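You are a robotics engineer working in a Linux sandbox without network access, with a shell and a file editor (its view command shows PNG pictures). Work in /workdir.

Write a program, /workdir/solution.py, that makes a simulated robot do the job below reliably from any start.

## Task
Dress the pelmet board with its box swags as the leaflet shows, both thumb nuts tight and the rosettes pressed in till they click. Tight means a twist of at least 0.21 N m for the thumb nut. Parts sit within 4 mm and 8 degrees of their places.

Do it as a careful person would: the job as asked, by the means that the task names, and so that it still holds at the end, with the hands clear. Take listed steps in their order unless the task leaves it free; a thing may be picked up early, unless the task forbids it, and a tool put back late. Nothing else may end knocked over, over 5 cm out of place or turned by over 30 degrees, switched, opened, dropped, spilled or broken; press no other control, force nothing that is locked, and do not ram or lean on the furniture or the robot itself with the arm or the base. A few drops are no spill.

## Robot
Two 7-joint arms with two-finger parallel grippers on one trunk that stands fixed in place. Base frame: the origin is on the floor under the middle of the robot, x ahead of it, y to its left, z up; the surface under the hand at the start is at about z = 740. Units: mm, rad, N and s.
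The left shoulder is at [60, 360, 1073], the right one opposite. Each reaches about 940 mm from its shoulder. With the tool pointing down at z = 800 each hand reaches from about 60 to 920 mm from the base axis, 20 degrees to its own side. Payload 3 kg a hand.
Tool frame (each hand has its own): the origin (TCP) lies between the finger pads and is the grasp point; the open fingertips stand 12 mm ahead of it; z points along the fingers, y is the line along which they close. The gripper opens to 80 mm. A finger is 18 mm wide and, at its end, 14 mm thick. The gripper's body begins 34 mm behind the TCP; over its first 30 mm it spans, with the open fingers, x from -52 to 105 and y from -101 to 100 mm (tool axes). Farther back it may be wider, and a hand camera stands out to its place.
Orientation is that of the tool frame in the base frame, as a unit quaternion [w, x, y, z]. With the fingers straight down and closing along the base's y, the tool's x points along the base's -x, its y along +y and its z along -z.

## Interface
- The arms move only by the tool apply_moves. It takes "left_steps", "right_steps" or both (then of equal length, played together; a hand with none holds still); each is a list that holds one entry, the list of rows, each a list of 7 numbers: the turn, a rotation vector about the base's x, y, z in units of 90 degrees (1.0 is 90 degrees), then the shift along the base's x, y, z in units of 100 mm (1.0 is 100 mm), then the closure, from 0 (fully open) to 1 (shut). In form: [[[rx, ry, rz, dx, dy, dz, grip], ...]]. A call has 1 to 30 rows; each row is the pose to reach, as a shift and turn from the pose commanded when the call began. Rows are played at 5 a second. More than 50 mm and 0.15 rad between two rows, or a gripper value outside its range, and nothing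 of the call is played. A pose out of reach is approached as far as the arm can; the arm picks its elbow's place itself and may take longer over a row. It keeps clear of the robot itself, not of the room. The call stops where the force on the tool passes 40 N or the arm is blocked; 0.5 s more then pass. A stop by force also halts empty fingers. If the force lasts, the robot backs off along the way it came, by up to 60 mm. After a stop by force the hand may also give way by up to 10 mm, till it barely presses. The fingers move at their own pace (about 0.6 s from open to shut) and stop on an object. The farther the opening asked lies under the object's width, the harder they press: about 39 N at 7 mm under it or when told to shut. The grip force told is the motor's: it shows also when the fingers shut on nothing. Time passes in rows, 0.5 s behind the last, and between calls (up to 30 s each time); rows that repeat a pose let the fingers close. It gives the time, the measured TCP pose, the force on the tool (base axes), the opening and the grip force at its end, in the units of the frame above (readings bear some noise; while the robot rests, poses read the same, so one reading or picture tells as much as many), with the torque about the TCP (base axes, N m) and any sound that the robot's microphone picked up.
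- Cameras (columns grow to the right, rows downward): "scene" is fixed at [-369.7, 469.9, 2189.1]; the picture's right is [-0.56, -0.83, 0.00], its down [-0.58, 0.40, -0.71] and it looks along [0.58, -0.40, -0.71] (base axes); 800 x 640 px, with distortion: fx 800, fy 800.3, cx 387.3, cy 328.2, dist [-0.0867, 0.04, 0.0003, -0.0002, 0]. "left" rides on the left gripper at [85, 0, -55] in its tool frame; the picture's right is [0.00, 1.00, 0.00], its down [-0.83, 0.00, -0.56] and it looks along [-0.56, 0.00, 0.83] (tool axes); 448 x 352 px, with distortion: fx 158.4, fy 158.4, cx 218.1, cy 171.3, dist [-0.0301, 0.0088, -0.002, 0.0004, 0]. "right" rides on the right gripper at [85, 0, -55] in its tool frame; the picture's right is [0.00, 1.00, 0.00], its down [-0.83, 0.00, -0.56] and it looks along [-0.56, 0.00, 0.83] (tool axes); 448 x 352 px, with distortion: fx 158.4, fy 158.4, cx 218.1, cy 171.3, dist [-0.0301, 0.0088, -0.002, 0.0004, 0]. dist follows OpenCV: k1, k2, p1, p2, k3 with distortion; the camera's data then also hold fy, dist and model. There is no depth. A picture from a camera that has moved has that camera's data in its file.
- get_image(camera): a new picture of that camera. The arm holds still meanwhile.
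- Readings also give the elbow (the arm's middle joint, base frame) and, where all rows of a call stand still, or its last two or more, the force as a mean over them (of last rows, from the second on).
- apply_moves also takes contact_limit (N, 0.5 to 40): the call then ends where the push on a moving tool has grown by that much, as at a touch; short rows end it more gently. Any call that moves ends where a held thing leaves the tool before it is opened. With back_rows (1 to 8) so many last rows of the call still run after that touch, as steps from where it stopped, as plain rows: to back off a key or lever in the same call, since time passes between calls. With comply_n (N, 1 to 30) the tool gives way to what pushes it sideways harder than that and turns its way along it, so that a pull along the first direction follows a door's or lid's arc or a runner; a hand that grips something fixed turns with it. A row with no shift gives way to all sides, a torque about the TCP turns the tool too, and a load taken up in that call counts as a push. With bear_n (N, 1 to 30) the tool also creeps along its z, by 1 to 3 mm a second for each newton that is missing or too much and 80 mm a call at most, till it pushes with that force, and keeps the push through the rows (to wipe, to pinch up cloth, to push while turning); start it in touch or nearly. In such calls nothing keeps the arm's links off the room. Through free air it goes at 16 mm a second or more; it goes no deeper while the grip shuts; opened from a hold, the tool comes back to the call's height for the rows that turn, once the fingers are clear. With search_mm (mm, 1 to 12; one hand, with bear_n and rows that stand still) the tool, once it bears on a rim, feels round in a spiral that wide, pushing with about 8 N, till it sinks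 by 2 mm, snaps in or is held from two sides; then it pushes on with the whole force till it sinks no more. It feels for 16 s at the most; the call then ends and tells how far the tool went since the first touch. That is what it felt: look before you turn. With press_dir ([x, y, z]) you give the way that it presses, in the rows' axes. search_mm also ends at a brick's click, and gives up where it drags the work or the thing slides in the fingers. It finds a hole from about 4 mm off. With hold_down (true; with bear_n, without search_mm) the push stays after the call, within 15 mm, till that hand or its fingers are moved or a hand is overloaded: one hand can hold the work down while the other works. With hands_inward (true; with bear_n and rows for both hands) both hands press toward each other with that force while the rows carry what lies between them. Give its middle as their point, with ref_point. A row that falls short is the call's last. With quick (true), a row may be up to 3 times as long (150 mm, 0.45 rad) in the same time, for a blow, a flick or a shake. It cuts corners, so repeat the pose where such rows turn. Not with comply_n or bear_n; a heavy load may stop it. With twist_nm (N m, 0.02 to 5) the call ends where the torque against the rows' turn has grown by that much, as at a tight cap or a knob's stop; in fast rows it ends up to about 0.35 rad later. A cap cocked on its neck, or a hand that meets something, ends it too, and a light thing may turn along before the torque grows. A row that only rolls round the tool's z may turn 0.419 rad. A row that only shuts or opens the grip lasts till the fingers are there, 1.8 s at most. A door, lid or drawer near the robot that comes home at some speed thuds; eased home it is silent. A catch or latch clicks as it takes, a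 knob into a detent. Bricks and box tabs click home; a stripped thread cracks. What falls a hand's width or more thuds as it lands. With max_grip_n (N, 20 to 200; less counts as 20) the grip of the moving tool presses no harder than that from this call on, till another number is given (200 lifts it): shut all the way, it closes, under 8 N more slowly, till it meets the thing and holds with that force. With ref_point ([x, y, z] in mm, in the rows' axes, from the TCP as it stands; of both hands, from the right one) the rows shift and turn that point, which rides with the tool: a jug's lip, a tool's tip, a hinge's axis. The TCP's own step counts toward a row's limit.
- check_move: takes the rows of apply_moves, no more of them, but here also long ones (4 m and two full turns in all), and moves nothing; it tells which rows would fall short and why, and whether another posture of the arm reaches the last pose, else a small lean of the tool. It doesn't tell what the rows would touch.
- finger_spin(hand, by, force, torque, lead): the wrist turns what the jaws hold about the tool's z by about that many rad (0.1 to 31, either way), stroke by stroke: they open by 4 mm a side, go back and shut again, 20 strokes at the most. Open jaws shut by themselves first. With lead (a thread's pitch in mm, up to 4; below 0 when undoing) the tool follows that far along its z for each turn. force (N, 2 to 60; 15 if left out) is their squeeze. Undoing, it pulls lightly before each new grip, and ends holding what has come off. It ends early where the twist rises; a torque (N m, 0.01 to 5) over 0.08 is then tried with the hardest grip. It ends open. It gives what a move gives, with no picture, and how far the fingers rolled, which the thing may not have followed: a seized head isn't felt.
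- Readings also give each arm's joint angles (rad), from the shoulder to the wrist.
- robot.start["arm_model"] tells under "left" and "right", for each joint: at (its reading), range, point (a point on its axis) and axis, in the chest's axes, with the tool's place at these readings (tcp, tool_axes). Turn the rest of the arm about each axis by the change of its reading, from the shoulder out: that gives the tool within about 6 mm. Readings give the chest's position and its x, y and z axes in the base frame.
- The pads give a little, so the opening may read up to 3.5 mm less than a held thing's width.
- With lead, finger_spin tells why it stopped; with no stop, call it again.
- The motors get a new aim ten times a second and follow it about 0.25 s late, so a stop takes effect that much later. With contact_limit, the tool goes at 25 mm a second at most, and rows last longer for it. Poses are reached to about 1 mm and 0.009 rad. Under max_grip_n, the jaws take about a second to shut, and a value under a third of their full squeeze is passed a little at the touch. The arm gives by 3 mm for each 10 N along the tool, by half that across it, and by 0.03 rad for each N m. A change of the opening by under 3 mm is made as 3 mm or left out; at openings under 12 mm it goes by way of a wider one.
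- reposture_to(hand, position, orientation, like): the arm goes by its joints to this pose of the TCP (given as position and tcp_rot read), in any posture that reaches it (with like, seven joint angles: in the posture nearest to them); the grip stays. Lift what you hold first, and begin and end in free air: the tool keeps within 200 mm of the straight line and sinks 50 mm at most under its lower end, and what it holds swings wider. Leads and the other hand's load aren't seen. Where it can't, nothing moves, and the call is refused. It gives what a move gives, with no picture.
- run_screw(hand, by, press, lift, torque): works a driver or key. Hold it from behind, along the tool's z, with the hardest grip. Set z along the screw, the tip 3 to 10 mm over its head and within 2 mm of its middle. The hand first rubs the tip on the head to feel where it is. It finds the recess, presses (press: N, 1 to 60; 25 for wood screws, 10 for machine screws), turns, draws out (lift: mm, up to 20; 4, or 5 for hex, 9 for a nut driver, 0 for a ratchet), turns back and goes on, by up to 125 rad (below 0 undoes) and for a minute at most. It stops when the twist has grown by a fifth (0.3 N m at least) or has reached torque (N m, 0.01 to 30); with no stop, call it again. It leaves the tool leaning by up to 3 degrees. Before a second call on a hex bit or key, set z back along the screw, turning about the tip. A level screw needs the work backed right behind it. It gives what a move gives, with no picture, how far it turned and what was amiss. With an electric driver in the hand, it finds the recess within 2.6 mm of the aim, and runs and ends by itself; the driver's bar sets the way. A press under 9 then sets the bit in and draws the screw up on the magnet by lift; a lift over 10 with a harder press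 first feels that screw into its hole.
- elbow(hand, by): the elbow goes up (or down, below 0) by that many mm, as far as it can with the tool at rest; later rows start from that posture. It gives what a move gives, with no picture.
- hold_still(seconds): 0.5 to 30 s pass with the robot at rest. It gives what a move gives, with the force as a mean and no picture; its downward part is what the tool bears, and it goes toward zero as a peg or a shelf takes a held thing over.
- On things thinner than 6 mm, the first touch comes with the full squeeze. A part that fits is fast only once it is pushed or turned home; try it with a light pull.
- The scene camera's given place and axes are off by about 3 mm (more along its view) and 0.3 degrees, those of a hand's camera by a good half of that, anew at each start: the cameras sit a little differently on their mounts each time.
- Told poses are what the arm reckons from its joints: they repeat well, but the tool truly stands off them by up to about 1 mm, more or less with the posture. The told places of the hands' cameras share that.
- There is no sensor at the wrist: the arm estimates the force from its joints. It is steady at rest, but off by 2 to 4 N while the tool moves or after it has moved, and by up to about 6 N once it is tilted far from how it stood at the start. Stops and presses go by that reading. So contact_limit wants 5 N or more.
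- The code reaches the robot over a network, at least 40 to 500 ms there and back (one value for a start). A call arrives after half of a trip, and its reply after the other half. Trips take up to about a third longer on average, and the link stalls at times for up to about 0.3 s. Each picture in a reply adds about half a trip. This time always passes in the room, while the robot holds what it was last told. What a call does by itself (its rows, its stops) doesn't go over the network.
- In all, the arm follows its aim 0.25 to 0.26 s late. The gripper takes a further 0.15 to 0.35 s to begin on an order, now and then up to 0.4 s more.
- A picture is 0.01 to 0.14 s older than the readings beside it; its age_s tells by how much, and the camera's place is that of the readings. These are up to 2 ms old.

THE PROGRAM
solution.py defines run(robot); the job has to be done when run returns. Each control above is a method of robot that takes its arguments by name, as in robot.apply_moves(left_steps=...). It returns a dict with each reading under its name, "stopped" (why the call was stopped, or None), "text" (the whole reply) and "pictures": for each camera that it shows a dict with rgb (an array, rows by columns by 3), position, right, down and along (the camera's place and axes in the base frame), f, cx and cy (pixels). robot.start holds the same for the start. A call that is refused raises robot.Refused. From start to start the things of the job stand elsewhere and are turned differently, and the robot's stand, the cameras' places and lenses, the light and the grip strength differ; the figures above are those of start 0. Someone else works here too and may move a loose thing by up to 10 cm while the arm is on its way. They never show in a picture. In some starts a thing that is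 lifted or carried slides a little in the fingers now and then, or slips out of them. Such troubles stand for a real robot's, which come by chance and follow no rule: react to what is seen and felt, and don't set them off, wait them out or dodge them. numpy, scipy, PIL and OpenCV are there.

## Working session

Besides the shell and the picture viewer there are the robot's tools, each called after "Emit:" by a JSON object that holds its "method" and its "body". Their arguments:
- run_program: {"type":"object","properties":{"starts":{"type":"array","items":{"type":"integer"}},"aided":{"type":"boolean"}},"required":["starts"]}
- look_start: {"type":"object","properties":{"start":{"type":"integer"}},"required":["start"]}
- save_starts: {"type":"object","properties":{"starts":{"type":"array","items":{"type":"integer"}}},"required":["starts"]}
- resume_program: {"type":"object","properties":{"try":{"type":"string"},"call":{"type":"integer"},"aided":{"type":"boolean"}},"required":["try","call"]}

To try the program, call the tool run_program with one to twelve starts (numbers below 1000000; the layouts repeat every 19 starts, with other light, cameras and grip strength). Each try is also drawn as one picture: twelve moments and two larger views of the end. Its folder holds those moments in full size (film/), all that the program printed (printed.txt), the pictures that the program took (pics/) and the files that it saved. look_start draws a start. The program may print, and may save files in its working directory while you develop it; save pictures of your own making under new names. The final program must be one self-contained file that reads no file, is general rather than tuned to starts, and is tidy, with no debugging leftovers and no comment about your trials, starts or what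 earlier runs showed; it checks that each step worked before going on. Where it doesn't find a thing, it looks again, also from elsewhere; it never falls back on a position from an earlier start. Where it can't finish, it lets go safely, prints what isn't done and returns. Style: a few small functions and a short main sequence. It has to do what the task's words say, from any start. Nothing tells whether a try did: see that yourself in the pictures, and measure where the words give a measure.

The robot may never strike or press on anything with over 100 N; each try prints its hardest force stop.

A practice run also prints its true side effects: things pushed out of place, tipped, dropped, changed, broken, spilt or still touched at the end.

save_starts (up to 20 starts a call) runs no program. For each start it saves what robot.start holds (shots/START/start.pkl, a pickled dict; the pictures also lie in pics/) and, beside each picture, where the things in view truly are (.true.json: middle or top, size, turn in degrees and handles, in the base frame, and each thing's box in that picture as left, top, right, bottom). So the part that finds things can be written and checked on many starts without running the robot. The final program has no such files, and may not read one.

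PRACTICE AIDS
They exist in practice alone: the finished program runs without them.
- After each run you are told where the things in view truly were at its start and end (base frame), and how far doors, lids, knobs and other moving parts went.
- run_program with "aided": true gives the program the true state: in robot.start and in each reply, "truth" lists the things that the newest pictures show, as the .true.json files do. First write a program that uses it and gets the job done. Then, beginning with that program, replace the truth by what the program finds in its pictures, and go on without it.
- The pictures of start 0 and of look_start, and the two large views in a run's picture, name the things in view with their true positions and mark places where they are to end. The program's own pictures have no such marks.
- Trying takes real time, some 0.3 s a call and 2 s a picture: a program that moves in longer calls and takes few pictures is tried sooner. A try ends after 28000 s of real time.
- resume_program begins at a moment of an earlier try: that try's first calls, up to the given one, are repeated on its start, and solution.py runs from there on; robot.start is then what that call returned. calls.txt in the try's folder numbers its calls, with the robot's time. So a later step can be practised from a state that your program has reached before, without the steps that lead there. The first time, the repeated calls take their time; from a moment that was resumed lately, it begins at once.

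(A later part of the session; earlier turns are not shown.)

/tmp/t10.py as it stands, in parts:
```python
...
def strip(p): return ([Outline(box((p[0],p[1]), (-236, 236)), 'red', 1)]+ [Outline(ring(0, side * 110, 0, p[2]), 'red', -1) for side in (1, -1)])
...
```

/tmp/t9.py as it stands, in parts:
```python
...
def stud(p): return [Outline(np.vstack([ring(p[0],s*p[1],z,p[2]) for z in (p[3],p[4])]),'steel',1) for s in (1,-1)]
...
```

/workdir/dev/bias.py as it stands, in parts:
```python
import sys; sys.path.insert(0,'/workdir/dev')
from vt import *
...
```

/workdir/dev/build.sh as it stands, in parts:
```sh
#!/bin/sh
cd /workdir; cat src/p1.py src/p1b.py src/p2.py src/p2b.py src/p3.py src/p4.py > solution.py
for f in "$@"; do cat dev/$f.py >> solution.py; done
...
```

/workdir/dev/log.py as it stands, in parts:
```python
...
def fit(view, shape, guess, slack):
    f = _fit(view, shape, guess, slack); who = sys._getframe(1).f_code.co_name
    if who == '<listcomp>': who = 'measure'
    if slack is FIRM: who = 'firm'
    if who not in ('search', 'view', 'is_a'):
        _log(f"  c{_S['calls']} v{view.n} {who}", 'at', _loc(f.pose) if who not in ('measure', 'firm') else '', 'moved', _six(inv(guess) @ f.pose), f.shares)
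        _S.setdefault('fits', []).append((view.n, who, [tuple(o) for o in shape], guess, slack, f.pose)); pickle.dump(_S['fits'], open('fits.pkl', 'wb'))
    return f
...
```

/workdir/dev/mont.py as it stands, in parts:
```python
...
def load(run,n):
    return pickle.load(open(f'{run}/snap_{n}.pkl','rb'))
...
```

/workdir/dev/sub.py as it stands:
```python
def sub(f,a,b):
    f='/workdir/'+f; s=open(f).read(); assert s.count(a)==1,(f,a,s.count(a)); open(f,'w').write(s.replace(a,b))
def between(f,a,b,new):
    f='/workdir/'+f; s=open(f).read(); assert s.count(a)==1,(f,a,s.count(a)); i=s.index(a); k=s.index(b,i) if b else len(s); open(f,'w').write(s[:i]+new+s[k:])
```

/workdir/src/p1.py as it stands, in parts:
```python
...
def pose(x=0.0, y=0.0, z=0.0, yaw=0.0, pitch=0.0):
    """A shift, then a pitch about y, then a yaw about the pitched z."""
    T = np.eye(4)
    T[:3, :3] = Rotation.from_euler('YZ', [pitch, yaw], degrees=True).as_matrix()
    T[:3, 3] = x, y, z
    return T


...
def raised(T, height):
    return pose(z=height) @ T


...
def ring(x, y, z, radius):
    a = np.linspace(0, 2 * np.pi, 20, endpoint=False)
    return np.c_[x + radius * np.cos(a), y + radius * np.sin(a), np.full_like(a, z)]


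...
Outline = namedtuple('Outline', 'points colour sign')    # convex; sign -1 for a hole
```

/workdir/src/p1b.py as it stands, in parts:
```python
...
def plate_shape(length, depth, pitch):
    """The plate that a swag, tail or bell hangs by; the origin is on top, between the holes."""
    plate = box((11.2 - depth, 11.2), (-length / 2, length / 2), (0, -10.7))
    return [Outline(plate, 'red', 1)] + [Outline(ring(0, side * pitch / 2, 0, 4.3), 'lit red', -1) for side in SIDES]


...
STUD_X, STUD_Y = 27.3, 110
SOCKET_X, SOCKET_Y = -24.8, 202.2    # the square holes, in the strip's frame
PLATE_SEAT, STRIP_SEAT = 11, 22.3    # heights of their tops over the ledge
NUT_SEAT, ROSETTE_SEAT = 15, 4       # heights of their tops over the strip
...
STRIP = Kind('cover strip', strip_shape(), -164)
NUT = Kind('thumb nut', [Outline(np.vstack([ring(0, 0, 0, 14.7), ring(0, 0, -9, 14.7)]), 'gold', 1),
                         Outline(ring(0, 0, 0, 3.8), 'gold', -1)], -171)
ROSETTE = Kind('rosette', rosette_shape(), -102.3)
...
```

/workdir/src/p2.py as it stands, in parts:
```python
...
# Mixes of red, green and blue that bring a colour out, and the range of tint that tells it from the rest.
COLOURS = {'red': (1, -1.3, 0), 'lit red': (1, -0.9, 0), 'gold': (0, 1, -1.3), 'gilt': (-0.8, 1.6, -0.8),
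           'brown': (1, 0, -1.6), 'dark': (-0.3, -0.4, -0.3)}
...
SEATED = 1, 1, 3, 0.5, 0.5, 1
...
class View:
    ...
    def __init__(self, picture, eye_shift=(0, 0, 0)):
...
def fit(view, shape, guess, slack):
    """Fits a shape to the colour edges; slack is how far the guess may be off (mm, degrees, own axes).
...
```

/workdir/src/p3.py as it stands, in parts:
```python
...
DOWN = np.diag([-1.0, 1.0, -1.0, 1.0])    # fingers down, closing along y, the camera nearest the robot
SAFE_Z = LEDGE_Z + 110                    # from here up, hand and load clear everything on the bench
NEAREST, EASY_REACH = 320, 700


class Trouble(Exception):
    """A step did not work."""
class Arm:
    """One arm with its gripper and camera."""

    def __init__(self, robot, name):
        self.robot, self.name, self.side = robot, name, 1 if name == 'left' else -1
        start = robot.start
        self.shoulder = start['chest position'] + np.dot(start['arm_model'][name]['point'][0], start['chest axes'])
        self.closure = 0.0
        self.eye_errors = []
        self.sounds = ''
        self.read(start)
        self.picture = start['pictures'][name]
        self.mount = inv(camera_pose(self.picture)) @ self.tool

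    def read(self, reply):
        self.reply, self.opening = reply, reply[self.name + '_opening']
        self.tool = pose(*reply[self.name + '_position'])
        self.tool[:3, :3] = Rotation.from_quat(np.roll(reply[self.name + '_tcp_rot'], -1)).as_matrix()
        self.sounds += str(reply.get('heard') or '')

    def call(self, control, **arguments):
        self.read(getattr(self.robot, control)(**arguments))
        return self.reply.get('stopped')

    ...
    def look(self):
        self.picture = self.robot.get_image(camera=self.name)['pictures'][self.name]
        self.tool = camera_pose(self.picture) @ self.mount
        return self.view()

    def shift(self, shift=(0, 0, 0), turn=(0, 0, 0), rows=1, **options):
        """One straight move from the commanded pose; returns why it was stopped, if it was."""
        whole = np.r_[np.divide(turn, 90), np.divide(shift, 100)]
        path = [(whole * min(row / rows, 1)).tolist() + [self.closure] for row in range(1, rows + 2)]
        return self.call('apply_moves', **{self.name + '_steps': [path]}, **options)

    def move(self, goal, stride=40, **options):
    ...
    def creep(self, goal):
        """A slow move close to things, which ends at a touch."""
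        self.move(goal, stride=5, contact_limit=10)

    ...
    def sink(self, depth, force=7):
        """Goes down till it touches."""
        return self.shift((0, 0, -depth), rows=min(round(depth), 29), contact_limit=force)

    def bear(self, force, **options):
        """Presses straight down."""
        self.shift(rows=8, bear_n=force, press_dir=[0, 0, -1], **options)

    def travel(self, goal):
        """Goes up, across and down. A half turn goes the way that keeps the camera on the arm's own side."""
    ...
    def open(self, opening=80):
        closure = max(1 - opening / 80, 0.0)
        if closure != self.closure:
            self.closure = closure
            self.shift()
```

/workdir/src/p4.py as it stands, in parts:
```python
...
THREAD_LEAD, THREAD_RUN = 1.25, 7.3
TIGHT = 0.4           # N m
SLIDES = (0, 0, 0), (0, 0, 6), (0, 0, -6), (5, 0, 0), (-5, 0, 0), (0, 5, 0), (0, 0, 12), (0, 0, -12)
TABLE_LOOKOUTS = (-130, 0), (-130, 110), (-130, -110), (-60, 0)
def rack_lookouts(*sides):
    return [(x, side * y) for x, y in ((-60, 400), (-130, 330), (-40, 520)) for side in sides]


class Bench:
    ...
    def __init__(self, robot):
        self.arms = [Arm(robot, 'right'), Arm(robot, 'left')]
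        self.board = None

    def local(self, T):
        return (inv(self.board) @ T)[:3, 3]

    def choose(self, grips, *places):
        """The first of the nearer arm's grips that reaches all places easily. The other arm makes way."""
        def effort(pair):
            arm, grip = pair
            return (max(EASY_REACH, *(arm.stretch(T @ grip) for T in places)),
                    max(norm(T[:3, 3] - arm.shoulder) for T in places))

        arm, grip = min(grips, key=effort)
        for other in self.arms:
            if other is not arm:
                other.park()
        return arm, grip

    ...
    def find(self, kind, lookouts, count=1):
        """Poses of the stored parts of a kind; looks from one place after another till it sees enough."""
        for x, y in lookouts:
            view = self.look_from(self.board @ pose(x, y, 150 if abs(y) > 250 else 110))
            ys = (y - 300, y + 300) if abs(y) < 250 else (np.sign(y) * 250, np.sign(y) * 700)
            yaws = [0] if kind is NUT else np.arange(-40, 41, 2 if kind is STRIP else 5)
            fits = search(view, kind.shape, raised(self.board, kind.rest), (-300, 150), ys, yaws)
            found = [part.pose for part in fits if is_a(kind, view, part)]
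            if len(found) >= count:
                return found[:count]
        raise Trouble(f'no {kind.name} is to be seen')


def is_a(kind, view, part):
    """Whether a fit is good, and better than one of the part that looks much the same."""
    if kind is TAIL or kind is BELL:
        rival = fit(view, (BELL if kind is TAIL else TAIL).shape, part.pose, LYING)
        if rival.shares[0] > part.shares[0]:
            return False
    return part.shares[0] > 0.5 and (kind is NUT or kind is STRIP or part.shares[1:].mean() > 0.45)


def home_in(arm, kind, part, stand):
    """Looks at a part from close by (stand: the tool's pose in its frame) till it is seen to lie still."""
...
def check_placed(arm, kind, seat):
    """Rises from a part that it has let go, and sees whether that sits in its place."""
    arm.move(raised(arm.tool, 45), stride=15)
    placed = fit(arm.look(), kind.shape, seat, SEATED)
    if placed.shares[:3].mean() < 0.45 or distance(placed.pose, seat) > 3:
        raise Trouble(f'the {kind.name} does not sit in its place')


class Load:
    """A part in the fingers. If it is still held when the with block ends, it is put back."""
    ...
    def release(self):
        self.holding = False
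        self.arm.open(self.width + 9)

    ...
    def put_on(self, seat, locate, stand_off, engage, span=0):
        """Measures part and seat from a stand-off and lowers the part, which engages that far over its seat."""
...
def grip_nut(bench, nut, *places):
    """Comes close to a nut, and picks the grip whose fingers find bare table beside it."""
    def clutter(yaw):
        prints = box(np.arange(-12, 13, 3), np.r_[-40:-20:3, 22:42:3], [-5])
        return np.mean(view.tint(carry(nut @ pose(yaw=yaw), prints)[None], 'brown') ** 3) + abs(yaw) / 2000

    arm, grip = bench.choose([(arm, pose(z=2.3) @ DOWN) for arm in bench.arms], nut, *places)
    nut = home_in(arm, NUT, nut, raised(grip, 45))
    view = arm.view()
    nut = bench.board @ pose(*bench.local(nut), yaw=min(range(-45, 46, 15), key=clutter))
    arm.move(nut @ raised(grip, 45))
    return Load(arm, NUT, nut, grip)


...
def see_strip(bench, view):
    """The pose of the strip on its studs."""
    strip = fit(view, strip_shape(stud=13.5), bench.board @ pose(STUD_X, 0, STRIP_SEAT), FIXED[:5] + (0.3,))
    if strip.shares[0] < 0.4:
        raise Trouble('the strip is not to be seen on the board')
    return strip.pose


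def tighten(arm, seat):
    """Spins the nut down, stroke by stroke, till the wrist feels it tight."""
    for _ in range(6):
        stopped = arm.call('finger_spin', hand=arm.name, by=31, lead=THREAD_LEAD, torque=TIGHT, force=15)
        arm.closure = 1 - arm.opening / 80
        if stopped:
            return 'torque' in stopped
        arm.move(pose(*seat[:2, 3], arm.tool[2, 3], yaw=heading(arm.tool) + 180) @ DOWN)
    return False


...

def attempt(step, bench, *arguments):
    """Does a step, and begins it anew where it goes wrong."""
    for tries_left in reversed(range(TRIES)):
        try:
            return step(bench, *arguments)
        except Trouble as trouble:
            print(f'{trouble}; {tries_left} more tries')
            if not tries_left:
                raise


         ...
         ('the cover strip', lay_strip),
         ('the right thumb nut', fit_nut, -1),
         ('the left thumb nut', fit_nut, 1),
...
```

```bash
cd /workdir && python3 - <<'EOF'
import sys; sys.path.insert(0,'/workdir/dev')
from sub import *
sub('src/p1b.py',"(0, -10.7)","(0, -11.2)")
sub('src/p1b.py',"Outline(ring(0, 0, 0, 3.8), 'gold', -1)]","Outline(ring(0, 0, 0, 3.8), 'lit gold', -1)]")
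between('src/p2.py',"COLOURS = {","TINTS =","""COLOURS = {'red': (1, -1.3, 0), 'lit red': (1, -0.9, 0), 'gold': (0, 1, -1.3), 'lit gold': (0, 1, -0.8),
           'gilt': (-0.8, 1.6, -0.8), 'brown': (1, 0, -1.6), 'dark': (-0.3, -0.4, -0.3)}
""")
sub('src/p3.py','''    def __init__(self, robot, name):
        self.robot, self.name, self.side = robot, name, 1 if name == 'left' else -1''','''    def __init__(self, robot, name, sounds):
        self.robot, self.name, self.side, self.sounds = robot, name, 1 if name == 'left' else -1, sounds''')
sub('src/p3.py',"        self.sounds = ''\n","")
sub('src/p3.py',"        self.sounds += str(reply.get('heard') or '')\n","        self.sounds.append(str(reply.get('heard')))\n")
sub('src/p3.py','''        """Presses straight down."""
        self.shift(rows=8, bear_n=force, press_dir=[0, 0, -1], **options)
''','''        """Presses straight down, then eases off."""
        if not self.shift(rows=8, bear_n=force, press_dir=[0, 0, -1], **options):
            self.shift((0, 0, force * GIVE))
''')
sub('src/p3.py','NEAREST, EASY_REACH = 320, 700\n','NEAREST, EASY_REACH = 320, 700\nGIVE = 0.3                                # mm that the arm yields for each newton\n')
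sub('src/p4.py',"        self.arms = [Arm(robot, 'right'), Arm(robot, 'left')]\n","        self.sounds = []\n        self.arms = [Arm(robot, name, self.sounds) for name in ('right', 'left')]\n")
sub('src/p4.py','''    def choose(self''','''    def clicked(self):
        return any('snap' in sound for sound in self.sounds)

    def choose(self''')
sub('src/p4.py','''            ys = (y - 300, y + 300) if abs(y) < 250 else (np.sign(y) * 250, np.sign(y) * 700)
''','''            area = ((-260, -25), (y - 300, y + 300)) if abs(y) < 250 else ((-300, 150), np.sign(y) * np.r_[250, 700])
''')
sub('src/p4.py',"raised(self.board, kind.rest), (-300, 150), ys, yaws)","raised(self.board, kind.rest), *area, yaws)")
sub('src/p4.py',"(kind is NUT or kind is STRIP or part.shares[1:].mean() > 0.45)","(kind is STRIP or part.shares[1:].mean() > 0.55)")
between('src/p4.py','def tighten(','def attempt(','''def set_nut(bench, side):
    """Slips a nut over the plain end of a stud."""
    start = pose(0, side * STUD_Y, NUT_SEAT + THREAD_RUN)
    seat = bench.board @ pose(STUD_X, 0, STRIP_SEAT) @ start
    nut, = bench.find(NUT, TABLE_LOOKOUTS)
    with grip_nut(bench, nut, seat) as load:
        seat = load.put_on(seat, lambda view: see_strip(bench, view) @ start, stand_off=(0, 0, 28), engage=6)
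        load.release()
    check_placed(load.arm, NUT, seat)


def tighten(bench, side):
    """Spins the nut down its stud, stroke by stroke, till the wrist feels it tight."""
    seat = bench.board @ pose(STUD_X, side * STUD_Y, STRIP_SEAT + NUT_SEAT)
    arm, grip = bench.choose([(arm, NUT_GRIP) for arm in bench.arms], seat)
    arm.open(46)
    arm.travel(raised(seat @ grip, 50))
    view = arm.look()
    nut = max((fit(view, NUT.shape, raised(seat, height), SEATED) for height in (0, THREAD_RUN)),
              key=lambda found: found.shares.mean())
    if not is_a(NUT, view, nut):
        raise Trouble('the thumb nut is not on its stud')
    axis = bench.board @ pose(*bench.local(nut.pose)) @ grip
    arm.creep(axis)
    for _ in range(6):
        stopped = arm.call('finger_spin', hand=arm.name, by=31, lead=THREAD_LEAD, torque=TIGHT, force=15)
        arm.closure = 1 - arm.opening / 80
        if stopped:
            break
        arm.move(raised(axis, arm.tool[2, 3] - axis[2, 3]))
    check_placed(arm, NUT, seat)
    if 'torque' not in str(stopped):
        raise Trouble('the thumb nut does not get tight')


def set_rosette(bench, side):
    """Takes a rosette by its arm and sets its peg into a square hole of the strip."""
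    socket = pose(SOCKET_X, side * SOCKET_Y, ROSETTE_SEAT)
    seat = bench.board @ pose(STUD_X, 0, STRIP_SEAT) @ socket
    part, = bench.find(ROSETTE, rack_lookouts(-1, 1))
    grips = [(arm, pose(1.8, 0, -2.8, pitch=lean) @ pose(z=12) @ DOWN) for lean in (0, -6) for arm in bench.arms]
    arm, grip = bench.choose(grips, part, seat)
    part = home_in(arm, ROSETTE, part, raised(grip, 50))
    with Load(arm, ROSETTE, part, grip) as load:
        bench.sounds.clear()
        seat = load.put_on(seat, lambda view: see_strip(bench, view) @ socket, stand_off=(-10, -30 * side, 40), engage=10)
        load.release()
    check_placed(arm, ROSETTE, seat)


def press_rosette(bench, side):
    """Presses on the rosette's arm with the shut fingertips, ever harder, till it clicks."""
    if bench.clicked():
        return
    seat = bench.board @ pose(STUD_X + SOCKET_X, side * SOCKET_Y, STRIP_SEAT + ROSETTE_SEAT)
    arm, tips = bench.choose([(arm, pose(z=12) @ DOWN) for arm in bench.arms], seat)
    arm.travel(raised(seat @ tips, 30))
    arm.open(0)
    arm.creep(raised(seat @ tips, 7))
    arm.sink(10, force=5)
    for force in (12, 18, 27):
        if not bench.clicked():
            arm.bear(force)
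    check_placed(arm, ROSETTE, seat)
    if not bench.clicked():
        raise Trouble('the rosette does not click in')


''')
between('src/p4.py',"         ('the right thumb nut'","\n\ndef run","""         ('the right thumb nut', set_nut, -1),
         ('tightening it', tighten, -1),
         ('the left thumb nut', set_nut, 1),
         ('tightening it', tighten, 1),
         ('the left rosette', set_rosette, 1),
         ('pressing it in', press_rosette, 1),
         ('the right rosette', set_rosette, -1),
         ('pressing it in', press_rosette, -1)]
""")
sub('src/p4.py',"[(arm, pose(z=2.3) @ DOWN) for arm in bench.arms], nut","[(arm, NUT_GRIP) for arm in bench.arms], nut")
sub('src/p4.py',"TIGHT = 0.4 ","NUT_GRIP = pose(z=2.3) @ DOWN\nTIGHT = 0.4 ")
s=open('/workdir/dev/log.py').read()
s=s.replace("if who == '<listcomp>': who = 'measure'","if who == '<listcomp>': who = 'measure'\n    if who == '<genexpr>': who = 'onstud'")
s=s.replace("if who not in ('search', 'view', 'is_a'):","if who not in ('search', 'view', 'is_a', 'firm'):")
open('/workdir/dev/log.py','w').write(s)
EOF
dev/build.sh log
```

```text
900 solution.py
```

Emit:
{"method": "run_program", "body": {"starts": [9,10,11,12,13,14,15,16], "aided": true}}

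```text
start 9: the program ran to its end; ended at 1075 s after 367 calls; force stops 0; side effects: none; picture: runs/037_start9/film.png
truly, at the start (base frame, mm): sample swag middle [587.0, 235.0, 815.0], turned -90.0 degrees; sample swag middle [587.0, -535.0, 815.0], turned -90.0 degrees; pleated tail middle [733.0, 160.0, 832.0], turned -90.0 degrees; pleated tail middle [733.0, -460.0, 832.0], turned -90.0 degrees; fabric bell middle [732.0, 260.0, 858.0], turned -90.0 degrees; cover strip middle [685.0, -147.0, 756.0], turned -89.0 degrees; thumb nut middle [598.0, -89.0, 747.0], turned -63.0 degrees; gold rosette middle [761.0, -554.0, 814.0], turned -90.0 degrees; thumb nut middle [617.0, -241.0, 747.0], turned -79.0 degrees; gold rosette middle [761.0, -626.0, 814.0], turned -90.0 degrees
truly, at the end (base frame, mm): sample swag middle [727.0, -35.0, 870.0], turned -90.0 degrees; sample swag middle [726.0, -264.0, 870.0], turned -90.0 degrees; pleated tail middle [723.0, 51.0, 852.0], turned -90.0 degrees; pleated tail middle [723.0, -353.0, 852.0], turned -90.0 degrees; fabric bell middle [722.0, -150.0, 878.0], turned -90.0 degrees; cover strip middle [751.0, -151.0, 943.0], turned -90.0 degrees; thumb nut middle [764.0, -40.0, 956.0], turned -82.0 degrees; gold rosette middle [714.0, -353.0, 943.0], turned -90.0 degrees; thumb nut middle [764.0, -260.0, 956.0], turned -79.0 degrees; gold rosette middle [716.0, 51.0, 943.0], turned -90.0 degrees

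start 10: the program ran to its end; ended at 1087 s after 388 calls; force stops 0; side effects: none; picture: runs/037_start10/film.png
truly, at the start (base frame, mm): sample swag middle [587.0, 235.0, 815.0], turned -90.0 degrees; sample swag middle [587.0, -535.0, 815.0], turned -90.0 degrees; pleated tail middle [733.0, 160.0, 832.0], turned -90.0 degrees; pleated tail middle [733.0, -460.0, 832.0], turned -90.0 degrees; fabric bell middle [732.0, 260.0, 858.0], turned -90.0 degrees; cover strip middle [641.0, -142.0, 756.0], turned -89.0 degrees; thumb nut middle [546.0, -117.0, 747.0], turned -81.0 degrees; gold rosette middle [760.0, -554.0, 814.0], turned -90.0 degrees; thumb nut middle [577.0, -243.0, 747.0], turned -85.0 degrees; gold rosette middle [760.0, -626.0, 814.0], turned -90.0 degrees
truly, at the end (base frame, mm): sample swag middle [726.0, -36.0, 870.0], turned -90.0 degrees; sample swag middle [727.0, -265.0, 870.0], turned -90.0 degrees; pleated tail middle [724.0, 52.0, 851.0], turned -90.0 degrees; pleated tail middle [724.0, -351.0, 852.0], turned -90.0 degrees; fabric bell middle [721.0, -150.0, 878.0], turned -90.0 degrees; cover strip middle [752.0, -150.0, 943.0], turned -90.0 degrees; thumb nut middle [764.0, -260.0, 956.0], turned -79.0 degrees; gold rosette middle [716.0, 51.0, 943.0], turned -89.0 degrees; thumb nut middle [764.0, -40.0, 956.0], turned 100.0 degrees; gold rosette middle [715.0, -352.0, 943.0], turned -90.0 degrees
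c277 stopped in row 6 (right hand): the held thing left the tool; 3 more tries

start 11: the program ran to its end; ended at 1001 s after 442 calls; force stops 0; side effects: none; picture: runs/037_start11/film.png
truly, at the start (base frame, mm): sample swag middle [587.0, 235.0, 815.0], turned -90.0 degrees; sample swag middle [587.0, -535.0, 815.0], turned -90.0 degrees; pleated tail middle [733.0, 160.0, 832.0], turned -90.0 degrees; pleated tail middle [733.0, -460.0, 832.0], turned -90.0 degrees; fabric bell middle [732.0, 260.0, 858.0], turned -90.0 degrees; cover strip middle [654.0, -150.0, 756.0], turned -96.0 degrees; thumb nut middle [549.0, -105.0, 747.0], turned -70.0 degrees; gold rosette middle [760.0, -554.0, 814.0], turned -90.0 degrees; thumb nut middle [546.0, -242.0, 747.0], turned -93.0 degrees; gold rosette middle [760.0, -626.0, 814.0], turned -90.0 degrees
truly, at the end (base frame, mm): sample swag middle [726.0, -36.0, 870.0], turned -90.0 degrees; sample swag middle [727.0, -265.0, 870.0], turned -90.0 degrees; pleated tail middle [723.0, 52.0, 852.0], turned -91.0 degrees; pleated tail middle [722.0, -353.0, 852.0], turned -90.0 degrees; fabric bell middle [722.0, -151.0, 877.0], turned -91.0 degrees; cover strip middle [751.0, -151.0, 943.0], turned -90.0 degrees; thumb nut middle [764.0, -40.0, 956.0], turned -79.0 degrees; gold rosette middle [714.0, 51.0, 943.0], turned -90.0 degrees; thumb nut middle [764.0, -260.0, 956.0], turned -97.0 degrees; gold rosette middle [714.0, -353.0, 943.0], turned -90.0 degrees
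c275 the cover strip does not go on; 3 more tries

start 12: the program ran to its end; ended at 495 s after 309 calls; force stops 1, the hardest at 40 N; side effects: none; picture: runs/037_start12/film.png
truly, at the start (base frame, mm): sample swag middle [587.0, 235.0, 815.0], turned -90.0 degrees; sample swag middle [587.0, -535.0, 815.0], turned -90.0 degrees; pleated tail middle [733.0, 160.0, 832.0], turned -90.0 degrees; pleated tail middle [733.0, -460.0, 832.0], turned -90.0 degrees; fabric bell middle [732.0, 260.0, 858.0], turned -90.0 degrees; cover strip middle [676.0, -141.0, 756.0], turned -94.0 degrees; thumb nut middle [555.0, -13.0, 747.0], turned -107.0 degrees; gold rosette middle [760.0, -554.0, 814.0], turned -90.0 degrees; thumb nut middle [550.0, -263.0, 747.0], turned -116.0 degrees; gold rosette middle [760.0, -626.0, 814.0], turned -90.0 degrees
truly, at the end (base frame, mm): sample swag middle [727.0, -36.0, 870.0], turned -90.0 degrees; sample swag middle [727.0, -264.0, 870.0], turned -90.0 degrees; pleated tail middle [724.0, 51.0, 851.0], turned -90.0 degrees; pleated tail middle [724.0, -352.0, 851.0], turned -89.0 degrees; fabric bell middle [722.0, -150.0, 877.0], turned -91.0 degrees; cover strip middle [591.0, -140.0, 755.0], turned -91.0 degrees; thumb nut middle [541.0, -17.0, 747.0], turned -114.0 degrees; gold rosette middle [760.0, -554.0, 814.0], turned -90.0 degrees; thumb nut middle [549.0, -263.0, 747.0], turned -114.0 degrees; gold rosette middle [760.0, -626.0, 814.0], turned -90.0 degrees
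c226 the cover strip is no longer as it was gripped; 3 more tries
c253 the cover strip is no longer as it was gripped; 2 more tries
c280 the cover strip is no longer as it was gripped; 1 more tries
c307 the cover strip is no longer as it was gripped; 0 more tries
c307 Gave up: the cover strip is no longer as it was gripped. Not done: the cover strip, the right thumb nut, tightening it, the left thumb nut, tightening it, the left rosette, pressing it in, the right rosette, pressing it in

start 13: the program ran to its end; ended at 981 s after 375 calls; force stops 0; side effects: none; picture: runs/037_start13/film.png
truly, at the start (base frame, mm): sample swag middle [587.0, 235.0, 815.0], turned -90.0 degrees; sample swag middle [587.0, -535.0, 815.0], turned -90.0 degrees; pleated tail middle [733.0, 160.0, 832.0], turned -90.0 degrees; pleated tail middle [733.0, -460.0, 832.0], turned -90.0 degrees; fabric bell middle [732.0, 260.0, 858.0], turned -90.0 degrees; cover strip middle [650.0, -132.0, 756.0], turned -90.0 degrees; thumb nut middle [562.0, -8.0, 747.0], turned -110.0 degrees; gold rosette middle [761.0, -554.0, 814.0], turned -90.0 degrees; thumb nut middle [558.0, -250.0, 747.0], turned -93.0 degrees; gold rosette middle [761.0, -626.0, 814.0], turned -90.0 degrees
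truly, at the end (base frame, mm): sample swag middle [727.0, -36.0, 870.0], turned -90.0 degrees; sample swag middle [727.0, -264.0, 870.0], turned -90.0 degrees; pleated tail middle [723.0, 52.0, 852.0], turned -90.0 degrees; pleated tail middle [724.0, -352.0, 852.0], turned -90.0 degrees; fabric bell middle [721.0, -150.0, 877.0], turned -90.0 degrees; cover strip middle [752.0, -150.0, 943.0], turned -90.0 degrees; thumb nut middle [764.0, -40.0, 956.0], turned -118.0 degrees; gold rosette middle [715.0, 52.0, 943.0], turned -90.0 degrees; thumb nut middle [764.0, -260.0, 956.0], turned -119.0 degrees; gold rosette middle [716.0, -352.0, 944.0], turned -90.0 degrees

start 14: the program ran to its end; ended at 1074 s after 383 calls; force stops 0; side effects: none; picture: runs/037_start14/film.png
truly, at the start (base frame, mm): sample swag middle [587.0, 235.0, 815.0], turned -90.0 degrees; sample swag middle [587.0, -535.0, 815.0], turned -90.0 degrees; pleated tail middle [733.0, 160.0, 832.0], turned -90.0 degrees; pleated tail middle [733.0, -460.0, 832.0], turned -90.0 degrees; fabric bell middle [732.0, 260.0, 858.0], turned -90.0 degrees; cover strip middle [656.0, -137.0, 756.0], turned -92.0 degrees; thumb nut middle [550.0, -16.0, 747.0], turned -109.0 degrees; gold rosette middle [761.0, -554.0, 814.0], turned -90.0 degrees; thumb nut middle [559.0, -253.0, 747.0], turned -112.0 degrees; gold rosette middle [761.0, -626.0, 814.0], turned -90.0 degrees
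truly, at the end (base frame, mm): sample swag middle [727.0, -37.0, 870.0], turned -90.0 degrees; sample swag middle [727.0, -265.0, 870.0], turned -90.0 degrees; pleated tail middle [723.0, 52.0, 852.0], turned -90.0 degrees; pleated tail middle [724.0, -352.0, 852.0], turned -90.0 degrees; fabric bell middle [722.0, -150.0, 878.0], turned -90.0 degrees; cover strip middle [752.0, -150.0, 943.0], turned -90.0 degrees; thumb nut middle [764.0, -260.0, 956.0], turned -118.0 degrees; gold rosette middle [715.0, 52.0, 943.0], turned -90.0 degrees; thumb nut middle [764.0, -40.0, 956.0], turned -118.0 degrees; gold rosette middle [716.0, -352.0, 943.0], turned -90.0 degrees

start 15: the program ran to its end; ended at 124 s after 78 calls; force stops 0; side effects: none; picture: runs/037_start15/film.png
truly, at the start (base frame, mm): sample swag middle [581.0, -249.0, 815.0], turned -135.0 degrees; sample swag middle [37.0, -793.0, 815.0], turned -135.0 degrees; pleated tail middle [632.0, -405.0, 832.0], turned -135.0 degrees; pleated tail middle [193.0, -844.0, 832.0], turned -135.0 degrees; fabric bell middle [701.0, -334.0, 858.0], turned -135.0 degrees; cover strip middle [365.0, -569.0, 756.0], turned -137.0 degrees; thumb nut middle [324.0, -480.0, 747.0], turned -151.0 degrees; gold rosette middle [146.0, -930.0, 814.0], turned -135.0 degrees; thumb nut middle [244.0, -556.0, 747.0], turned -119.0 degrees; gold rosette middle [95.0, -980.0, 814.0], turned -135.0 degrees
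truly, at the end (base frame, mm): sample swag middle [581.0, -249.0, 815.0], turned -135.0 degrees; sample swag middle [37.0, -793.0, 815.0], turned -135.0 degrees; pleated tail middle [632.0, -405.0, 832.0], turned -135.0 degrees; pleated tail middle [193.0, -844.0, 832.0], turned -135.0 degrees; fabric bell middle [701.0, -334.0, 858.0], turned -135.0 degrees; cover strip middle [365.0, -569.0, 756.0], turned -137.0 degrees; thumb nut middle [369.0, -398.0, 747.0], turned -158.0 degrees; thumb nut middle [190.0, -573.0, 747.0], turned -111.0 degrees
c53 the right hand cannot reach; 3 more tries
c61 the right hand cannot reach; 2 more tries
c69 the right hand cannot reach; 1 more tries
c77 the right hand cannot reach; 0 more tries
c77 Gave up: the right hand cannot reach. Not done: drawing the strip forward, the left swag, the right swag, the bell, the left tail, the right tail, the cover strip, the right thumb nut, tightening it, the left thumb nut, tightening it, the left rosette, pressing it in, the right rosette, pressing it in

start 16: the program ran to its end; ended at 1021 s after 400 calls; force stops 0; side effects: none; picture: runs/037_start16/film.png
truly, at the start (base frame, mm): sample swag middle [587.0, 235.0, 815.0], turned -90.0 degrees; sample swag middle [587.0, -535.0, 815.0], turned -90.0 degrees; pleated tail middle [733.0, 160.0, 832.0], turned -90.0 degrees; pleated tail middle [733.0, -460.0, 832.0], turned -90.0 degrees; fabric bell middle [732.0, 260.0, 858.0], turned -90.0 degrees; cover strip middle [674.0, -169.0, 756.0], turned -86.0 degrees; thumb nut middle [548.0, -76.0, 747.0], turned -82.0 degrees; gold rosette middle [761.0, -554.0, 814.0], turned -90.0 degrees; thumb nut middle [563.0, -249.0, 747.0], turned -107.0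 degrees; gold rosette middle [761.0, -626.0, 814.0], turned -90.0 degrees
truly, at the end (base frame, mm): sample swag middle [726.0, -35.0, 870.0], turned -90.0 degrees; sample swag middle [727.0, -265.0, 870.0], turned -90.0 degrees; pleated tail middle [723.0, 52.0, 852.0], turned -90.0 degrees; pleated tail middle [723.0, -353.0, 852.0], turned -89.0 degrees; fabric bell middle [722.0, -150.0, 878.0], turned -90.0 degrees; cover strip middle [752.0, -150.0, 943.0], turned -90.0 degrees; thumb nut middle [764.0, -40.0, 956.0], turned -93.0 degrees; gold rosette middle [716.0, 52.0, 943.0], turned -90.0 degrees; thumb nut middle [764.0, -260.0, 956.0], turned -122.0 degrees; gold rosette middle [714.0, -352.0, 943.0], turned -90.0 degrees
c16 the thumb nut is not where it was; 3 more tries
```

```bash
cd /workdir && ls && wc -l src/* && cat src/p3.py
```

```text
dev
pics
runs
shots
solution.py
src
start0
view
   64 src/p1.py
   51 src/p1b.py
  111 src/p2.py
   27 src/p2b.py
  129 src/p3.py
  450 src/p4.py
  832 total


# ---------------------------------------------------------------- arms

DOWN = np.diag([-1.0, 1.0, -1.0, 1.0])    # fingers down, closing along y, the camera nearest the robot
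SAFE_Z = LEDGE_Z + 110                    # from here up, hand and load clear everything on the bench
NEAREST, EASY_REACH = 320, 700
GIVE = 0.3                                # mm that the arm yields for each newton


class Trouble(Exception):
    """A step did not work."""


class Arm:
    """One arm with its gripper and camera."""

    def __init__(self, robot, name, sounds):
        self.robot, self.name, self.side, self.sounds = robot, name, 1 if name == 'left' else -1, sounds
        start = robot.start
        self.shoulder = start['chest position'] + np.dot(start['arm_model'][name]['point'][0], start['chest axes'])
        self.closure = 0.0
        self.eye_errors = []
        self.read(start)
        self.picture = start['pictures'][name]
        self.mount = inv(camera_pose(self.picture)) @ self.tool

    def read(self, reply):
        self.reply, self.opening = reply, reply[self.name + '_opening']
        self.tool = pose(*reply[self.name + '_position'])
        self.tool[:3, :3] = Rotation.from_quat(np.roll(reply[self.name + '_tcp_rot'], -1)).as_matrix()
        self.sounds.append(str(reply.get('heard')))

    def call(self, control, **arguments):
        self.read(getattr(self.robot, control)(**arguments))
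        return self.reply.get('stopped')

    def stretch(self, goal):
        """How far the wrist has to be from the shoulder for this pose of the tool."""
        wrist = goal[:3, 3] - 207 * goal[:3, 2] - self.shoulder
        along = wrist @ goal[:3, 2]
        return np.hypot(norm(wrist - along * goal[:3, 2]) - 88, along)

    def view(self):
        """The last picture. The open pads in it show how the camera really sits."""
        if self.opening > 79.5:
            pads = fit(View(self.picture), OPEN_PADS, self.tool @ pose(*self.eye_error()), SHIFTED)
            if pads.shares.min() > 0.55:
                self.eye_errors.append((inv(self.tool) @ pads.pose)[:3, 3])
        return View(self.picture, -self.tool[:3, :3] @ self.eye_error())

    def eye_error(self):
        return np.median(self.eye_errors, axis=0) if self.eye_errors else np.zeros(3)

    def look(self):
        self.picture = self.robot.get_image(camera=self.name)['pictures'][self.name]
        self.tool = camera_pose(self.picture) @ self.mount
        return self.view()

    def shift(self, shift=(0, 0, 0), turn=(0, 0, 0), rows=1, **options):
        """One straight move from the commanded pose; returns why it was stopped, if it was."""
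        whole = np.r_[np.divide(turn, 90), np.divide(shift, 100)]
        path = [(whole * min(row / rows, 1)).tolist() + [self.closure] for row in range(1, rows + 2)]
        return self.call('apply_moves', **{self.name + '_steps': [path]}, **options)

    def move(self, goal, stride=40, **options):
        shift, turn = gap(self.tool, goal)
        rows = int(max(norm(shift) / stride, norm(turn) / 7)) + 1
        legs = rows // 29 + 1
        for _ in range(legs):
            stopped = self.shift(shift / legs, turn / legs, rows // legs + (legs > 1), **options)
            if stopped:
                raise Trouble(stopped.split(';')[0])
        if distance(self.tool, goal) > 6:
            raise Trouble(f'the {self.name} hand cannot reach')

    def creep(self, goal):
        """A slow move close to things, which ends at a touch."""
        self.move(goal, stride=5, contact_limit=10)

    def settle(self, goal, lever=30):
        """Takes out the last half millimetre, also for points a lever's length from the fingers."""
        for _ in range(10):
            shift, turn = gap(self.tool, goal)
            if norm(shift[:2]) + lever * abs(np.radians(turn[2])) < 0.45:
                return
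            self.shift(shift / 2, turn / 2)

    def sink(self, depth, force=7):
        """Goes down till it touches."""
        return self.shift((0, 0, -depth), rows=min(round(depth), 29), contact_limit=force)

    def bear(self, force, **options):
        """Presses straight down, then eases off."""
        if not self.shift(rows=8, bear_n=force, press_dir=[0, 0, -1], **options):
            self.shift((0, 0, force * GIVE))

    def travel(self, goal):
        """Goes up, across and down. A half turn goes the way that keeps the camera on the arm's own side."""
        self.rise()
        over = self.above(goal)
        if norm(gap(self.tool, over)[1]) > 135:
            self.move(self.tool @ pose(yaw=self.side * (90 if self.camera_is_near() else -90)))
        self.move(over)
        if distance(over, goal) > 0:
            self.move(goal, stride=30)

    def above(self, T):
        """The pose at a safe height over this one, and far enough from the shoulder for the elbow to fold."""
        out = T[:2, 3] - self.shoulder[:2]
        return pose(*out * max(NEAREST / norm(out) - 1, 0), max(SAFE_Z - T[2, 3], 0)) @ T

    def camera_is_near(self):
        return self.tool[:2, 0] @ (self.tool[:2, 3] - self.shoulder[:2]) < 0

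    def rise(self):
        if self.tool[2, 3] < SAFE_Z - 5:
            self.move(self.above(self.tool))

    def park(self):
        goal = pose(*self.shoulder + (340, 200 * self.side, 110)) @ DOWN
        if distance(self.tool, goal) > 10:
            self.travel(goal)

    def open(self, opening=80):
        closure = max(1 - opening / 80, 0.0)
        if closure != self.closure:
            self.closure = closure
            self.shift()
```

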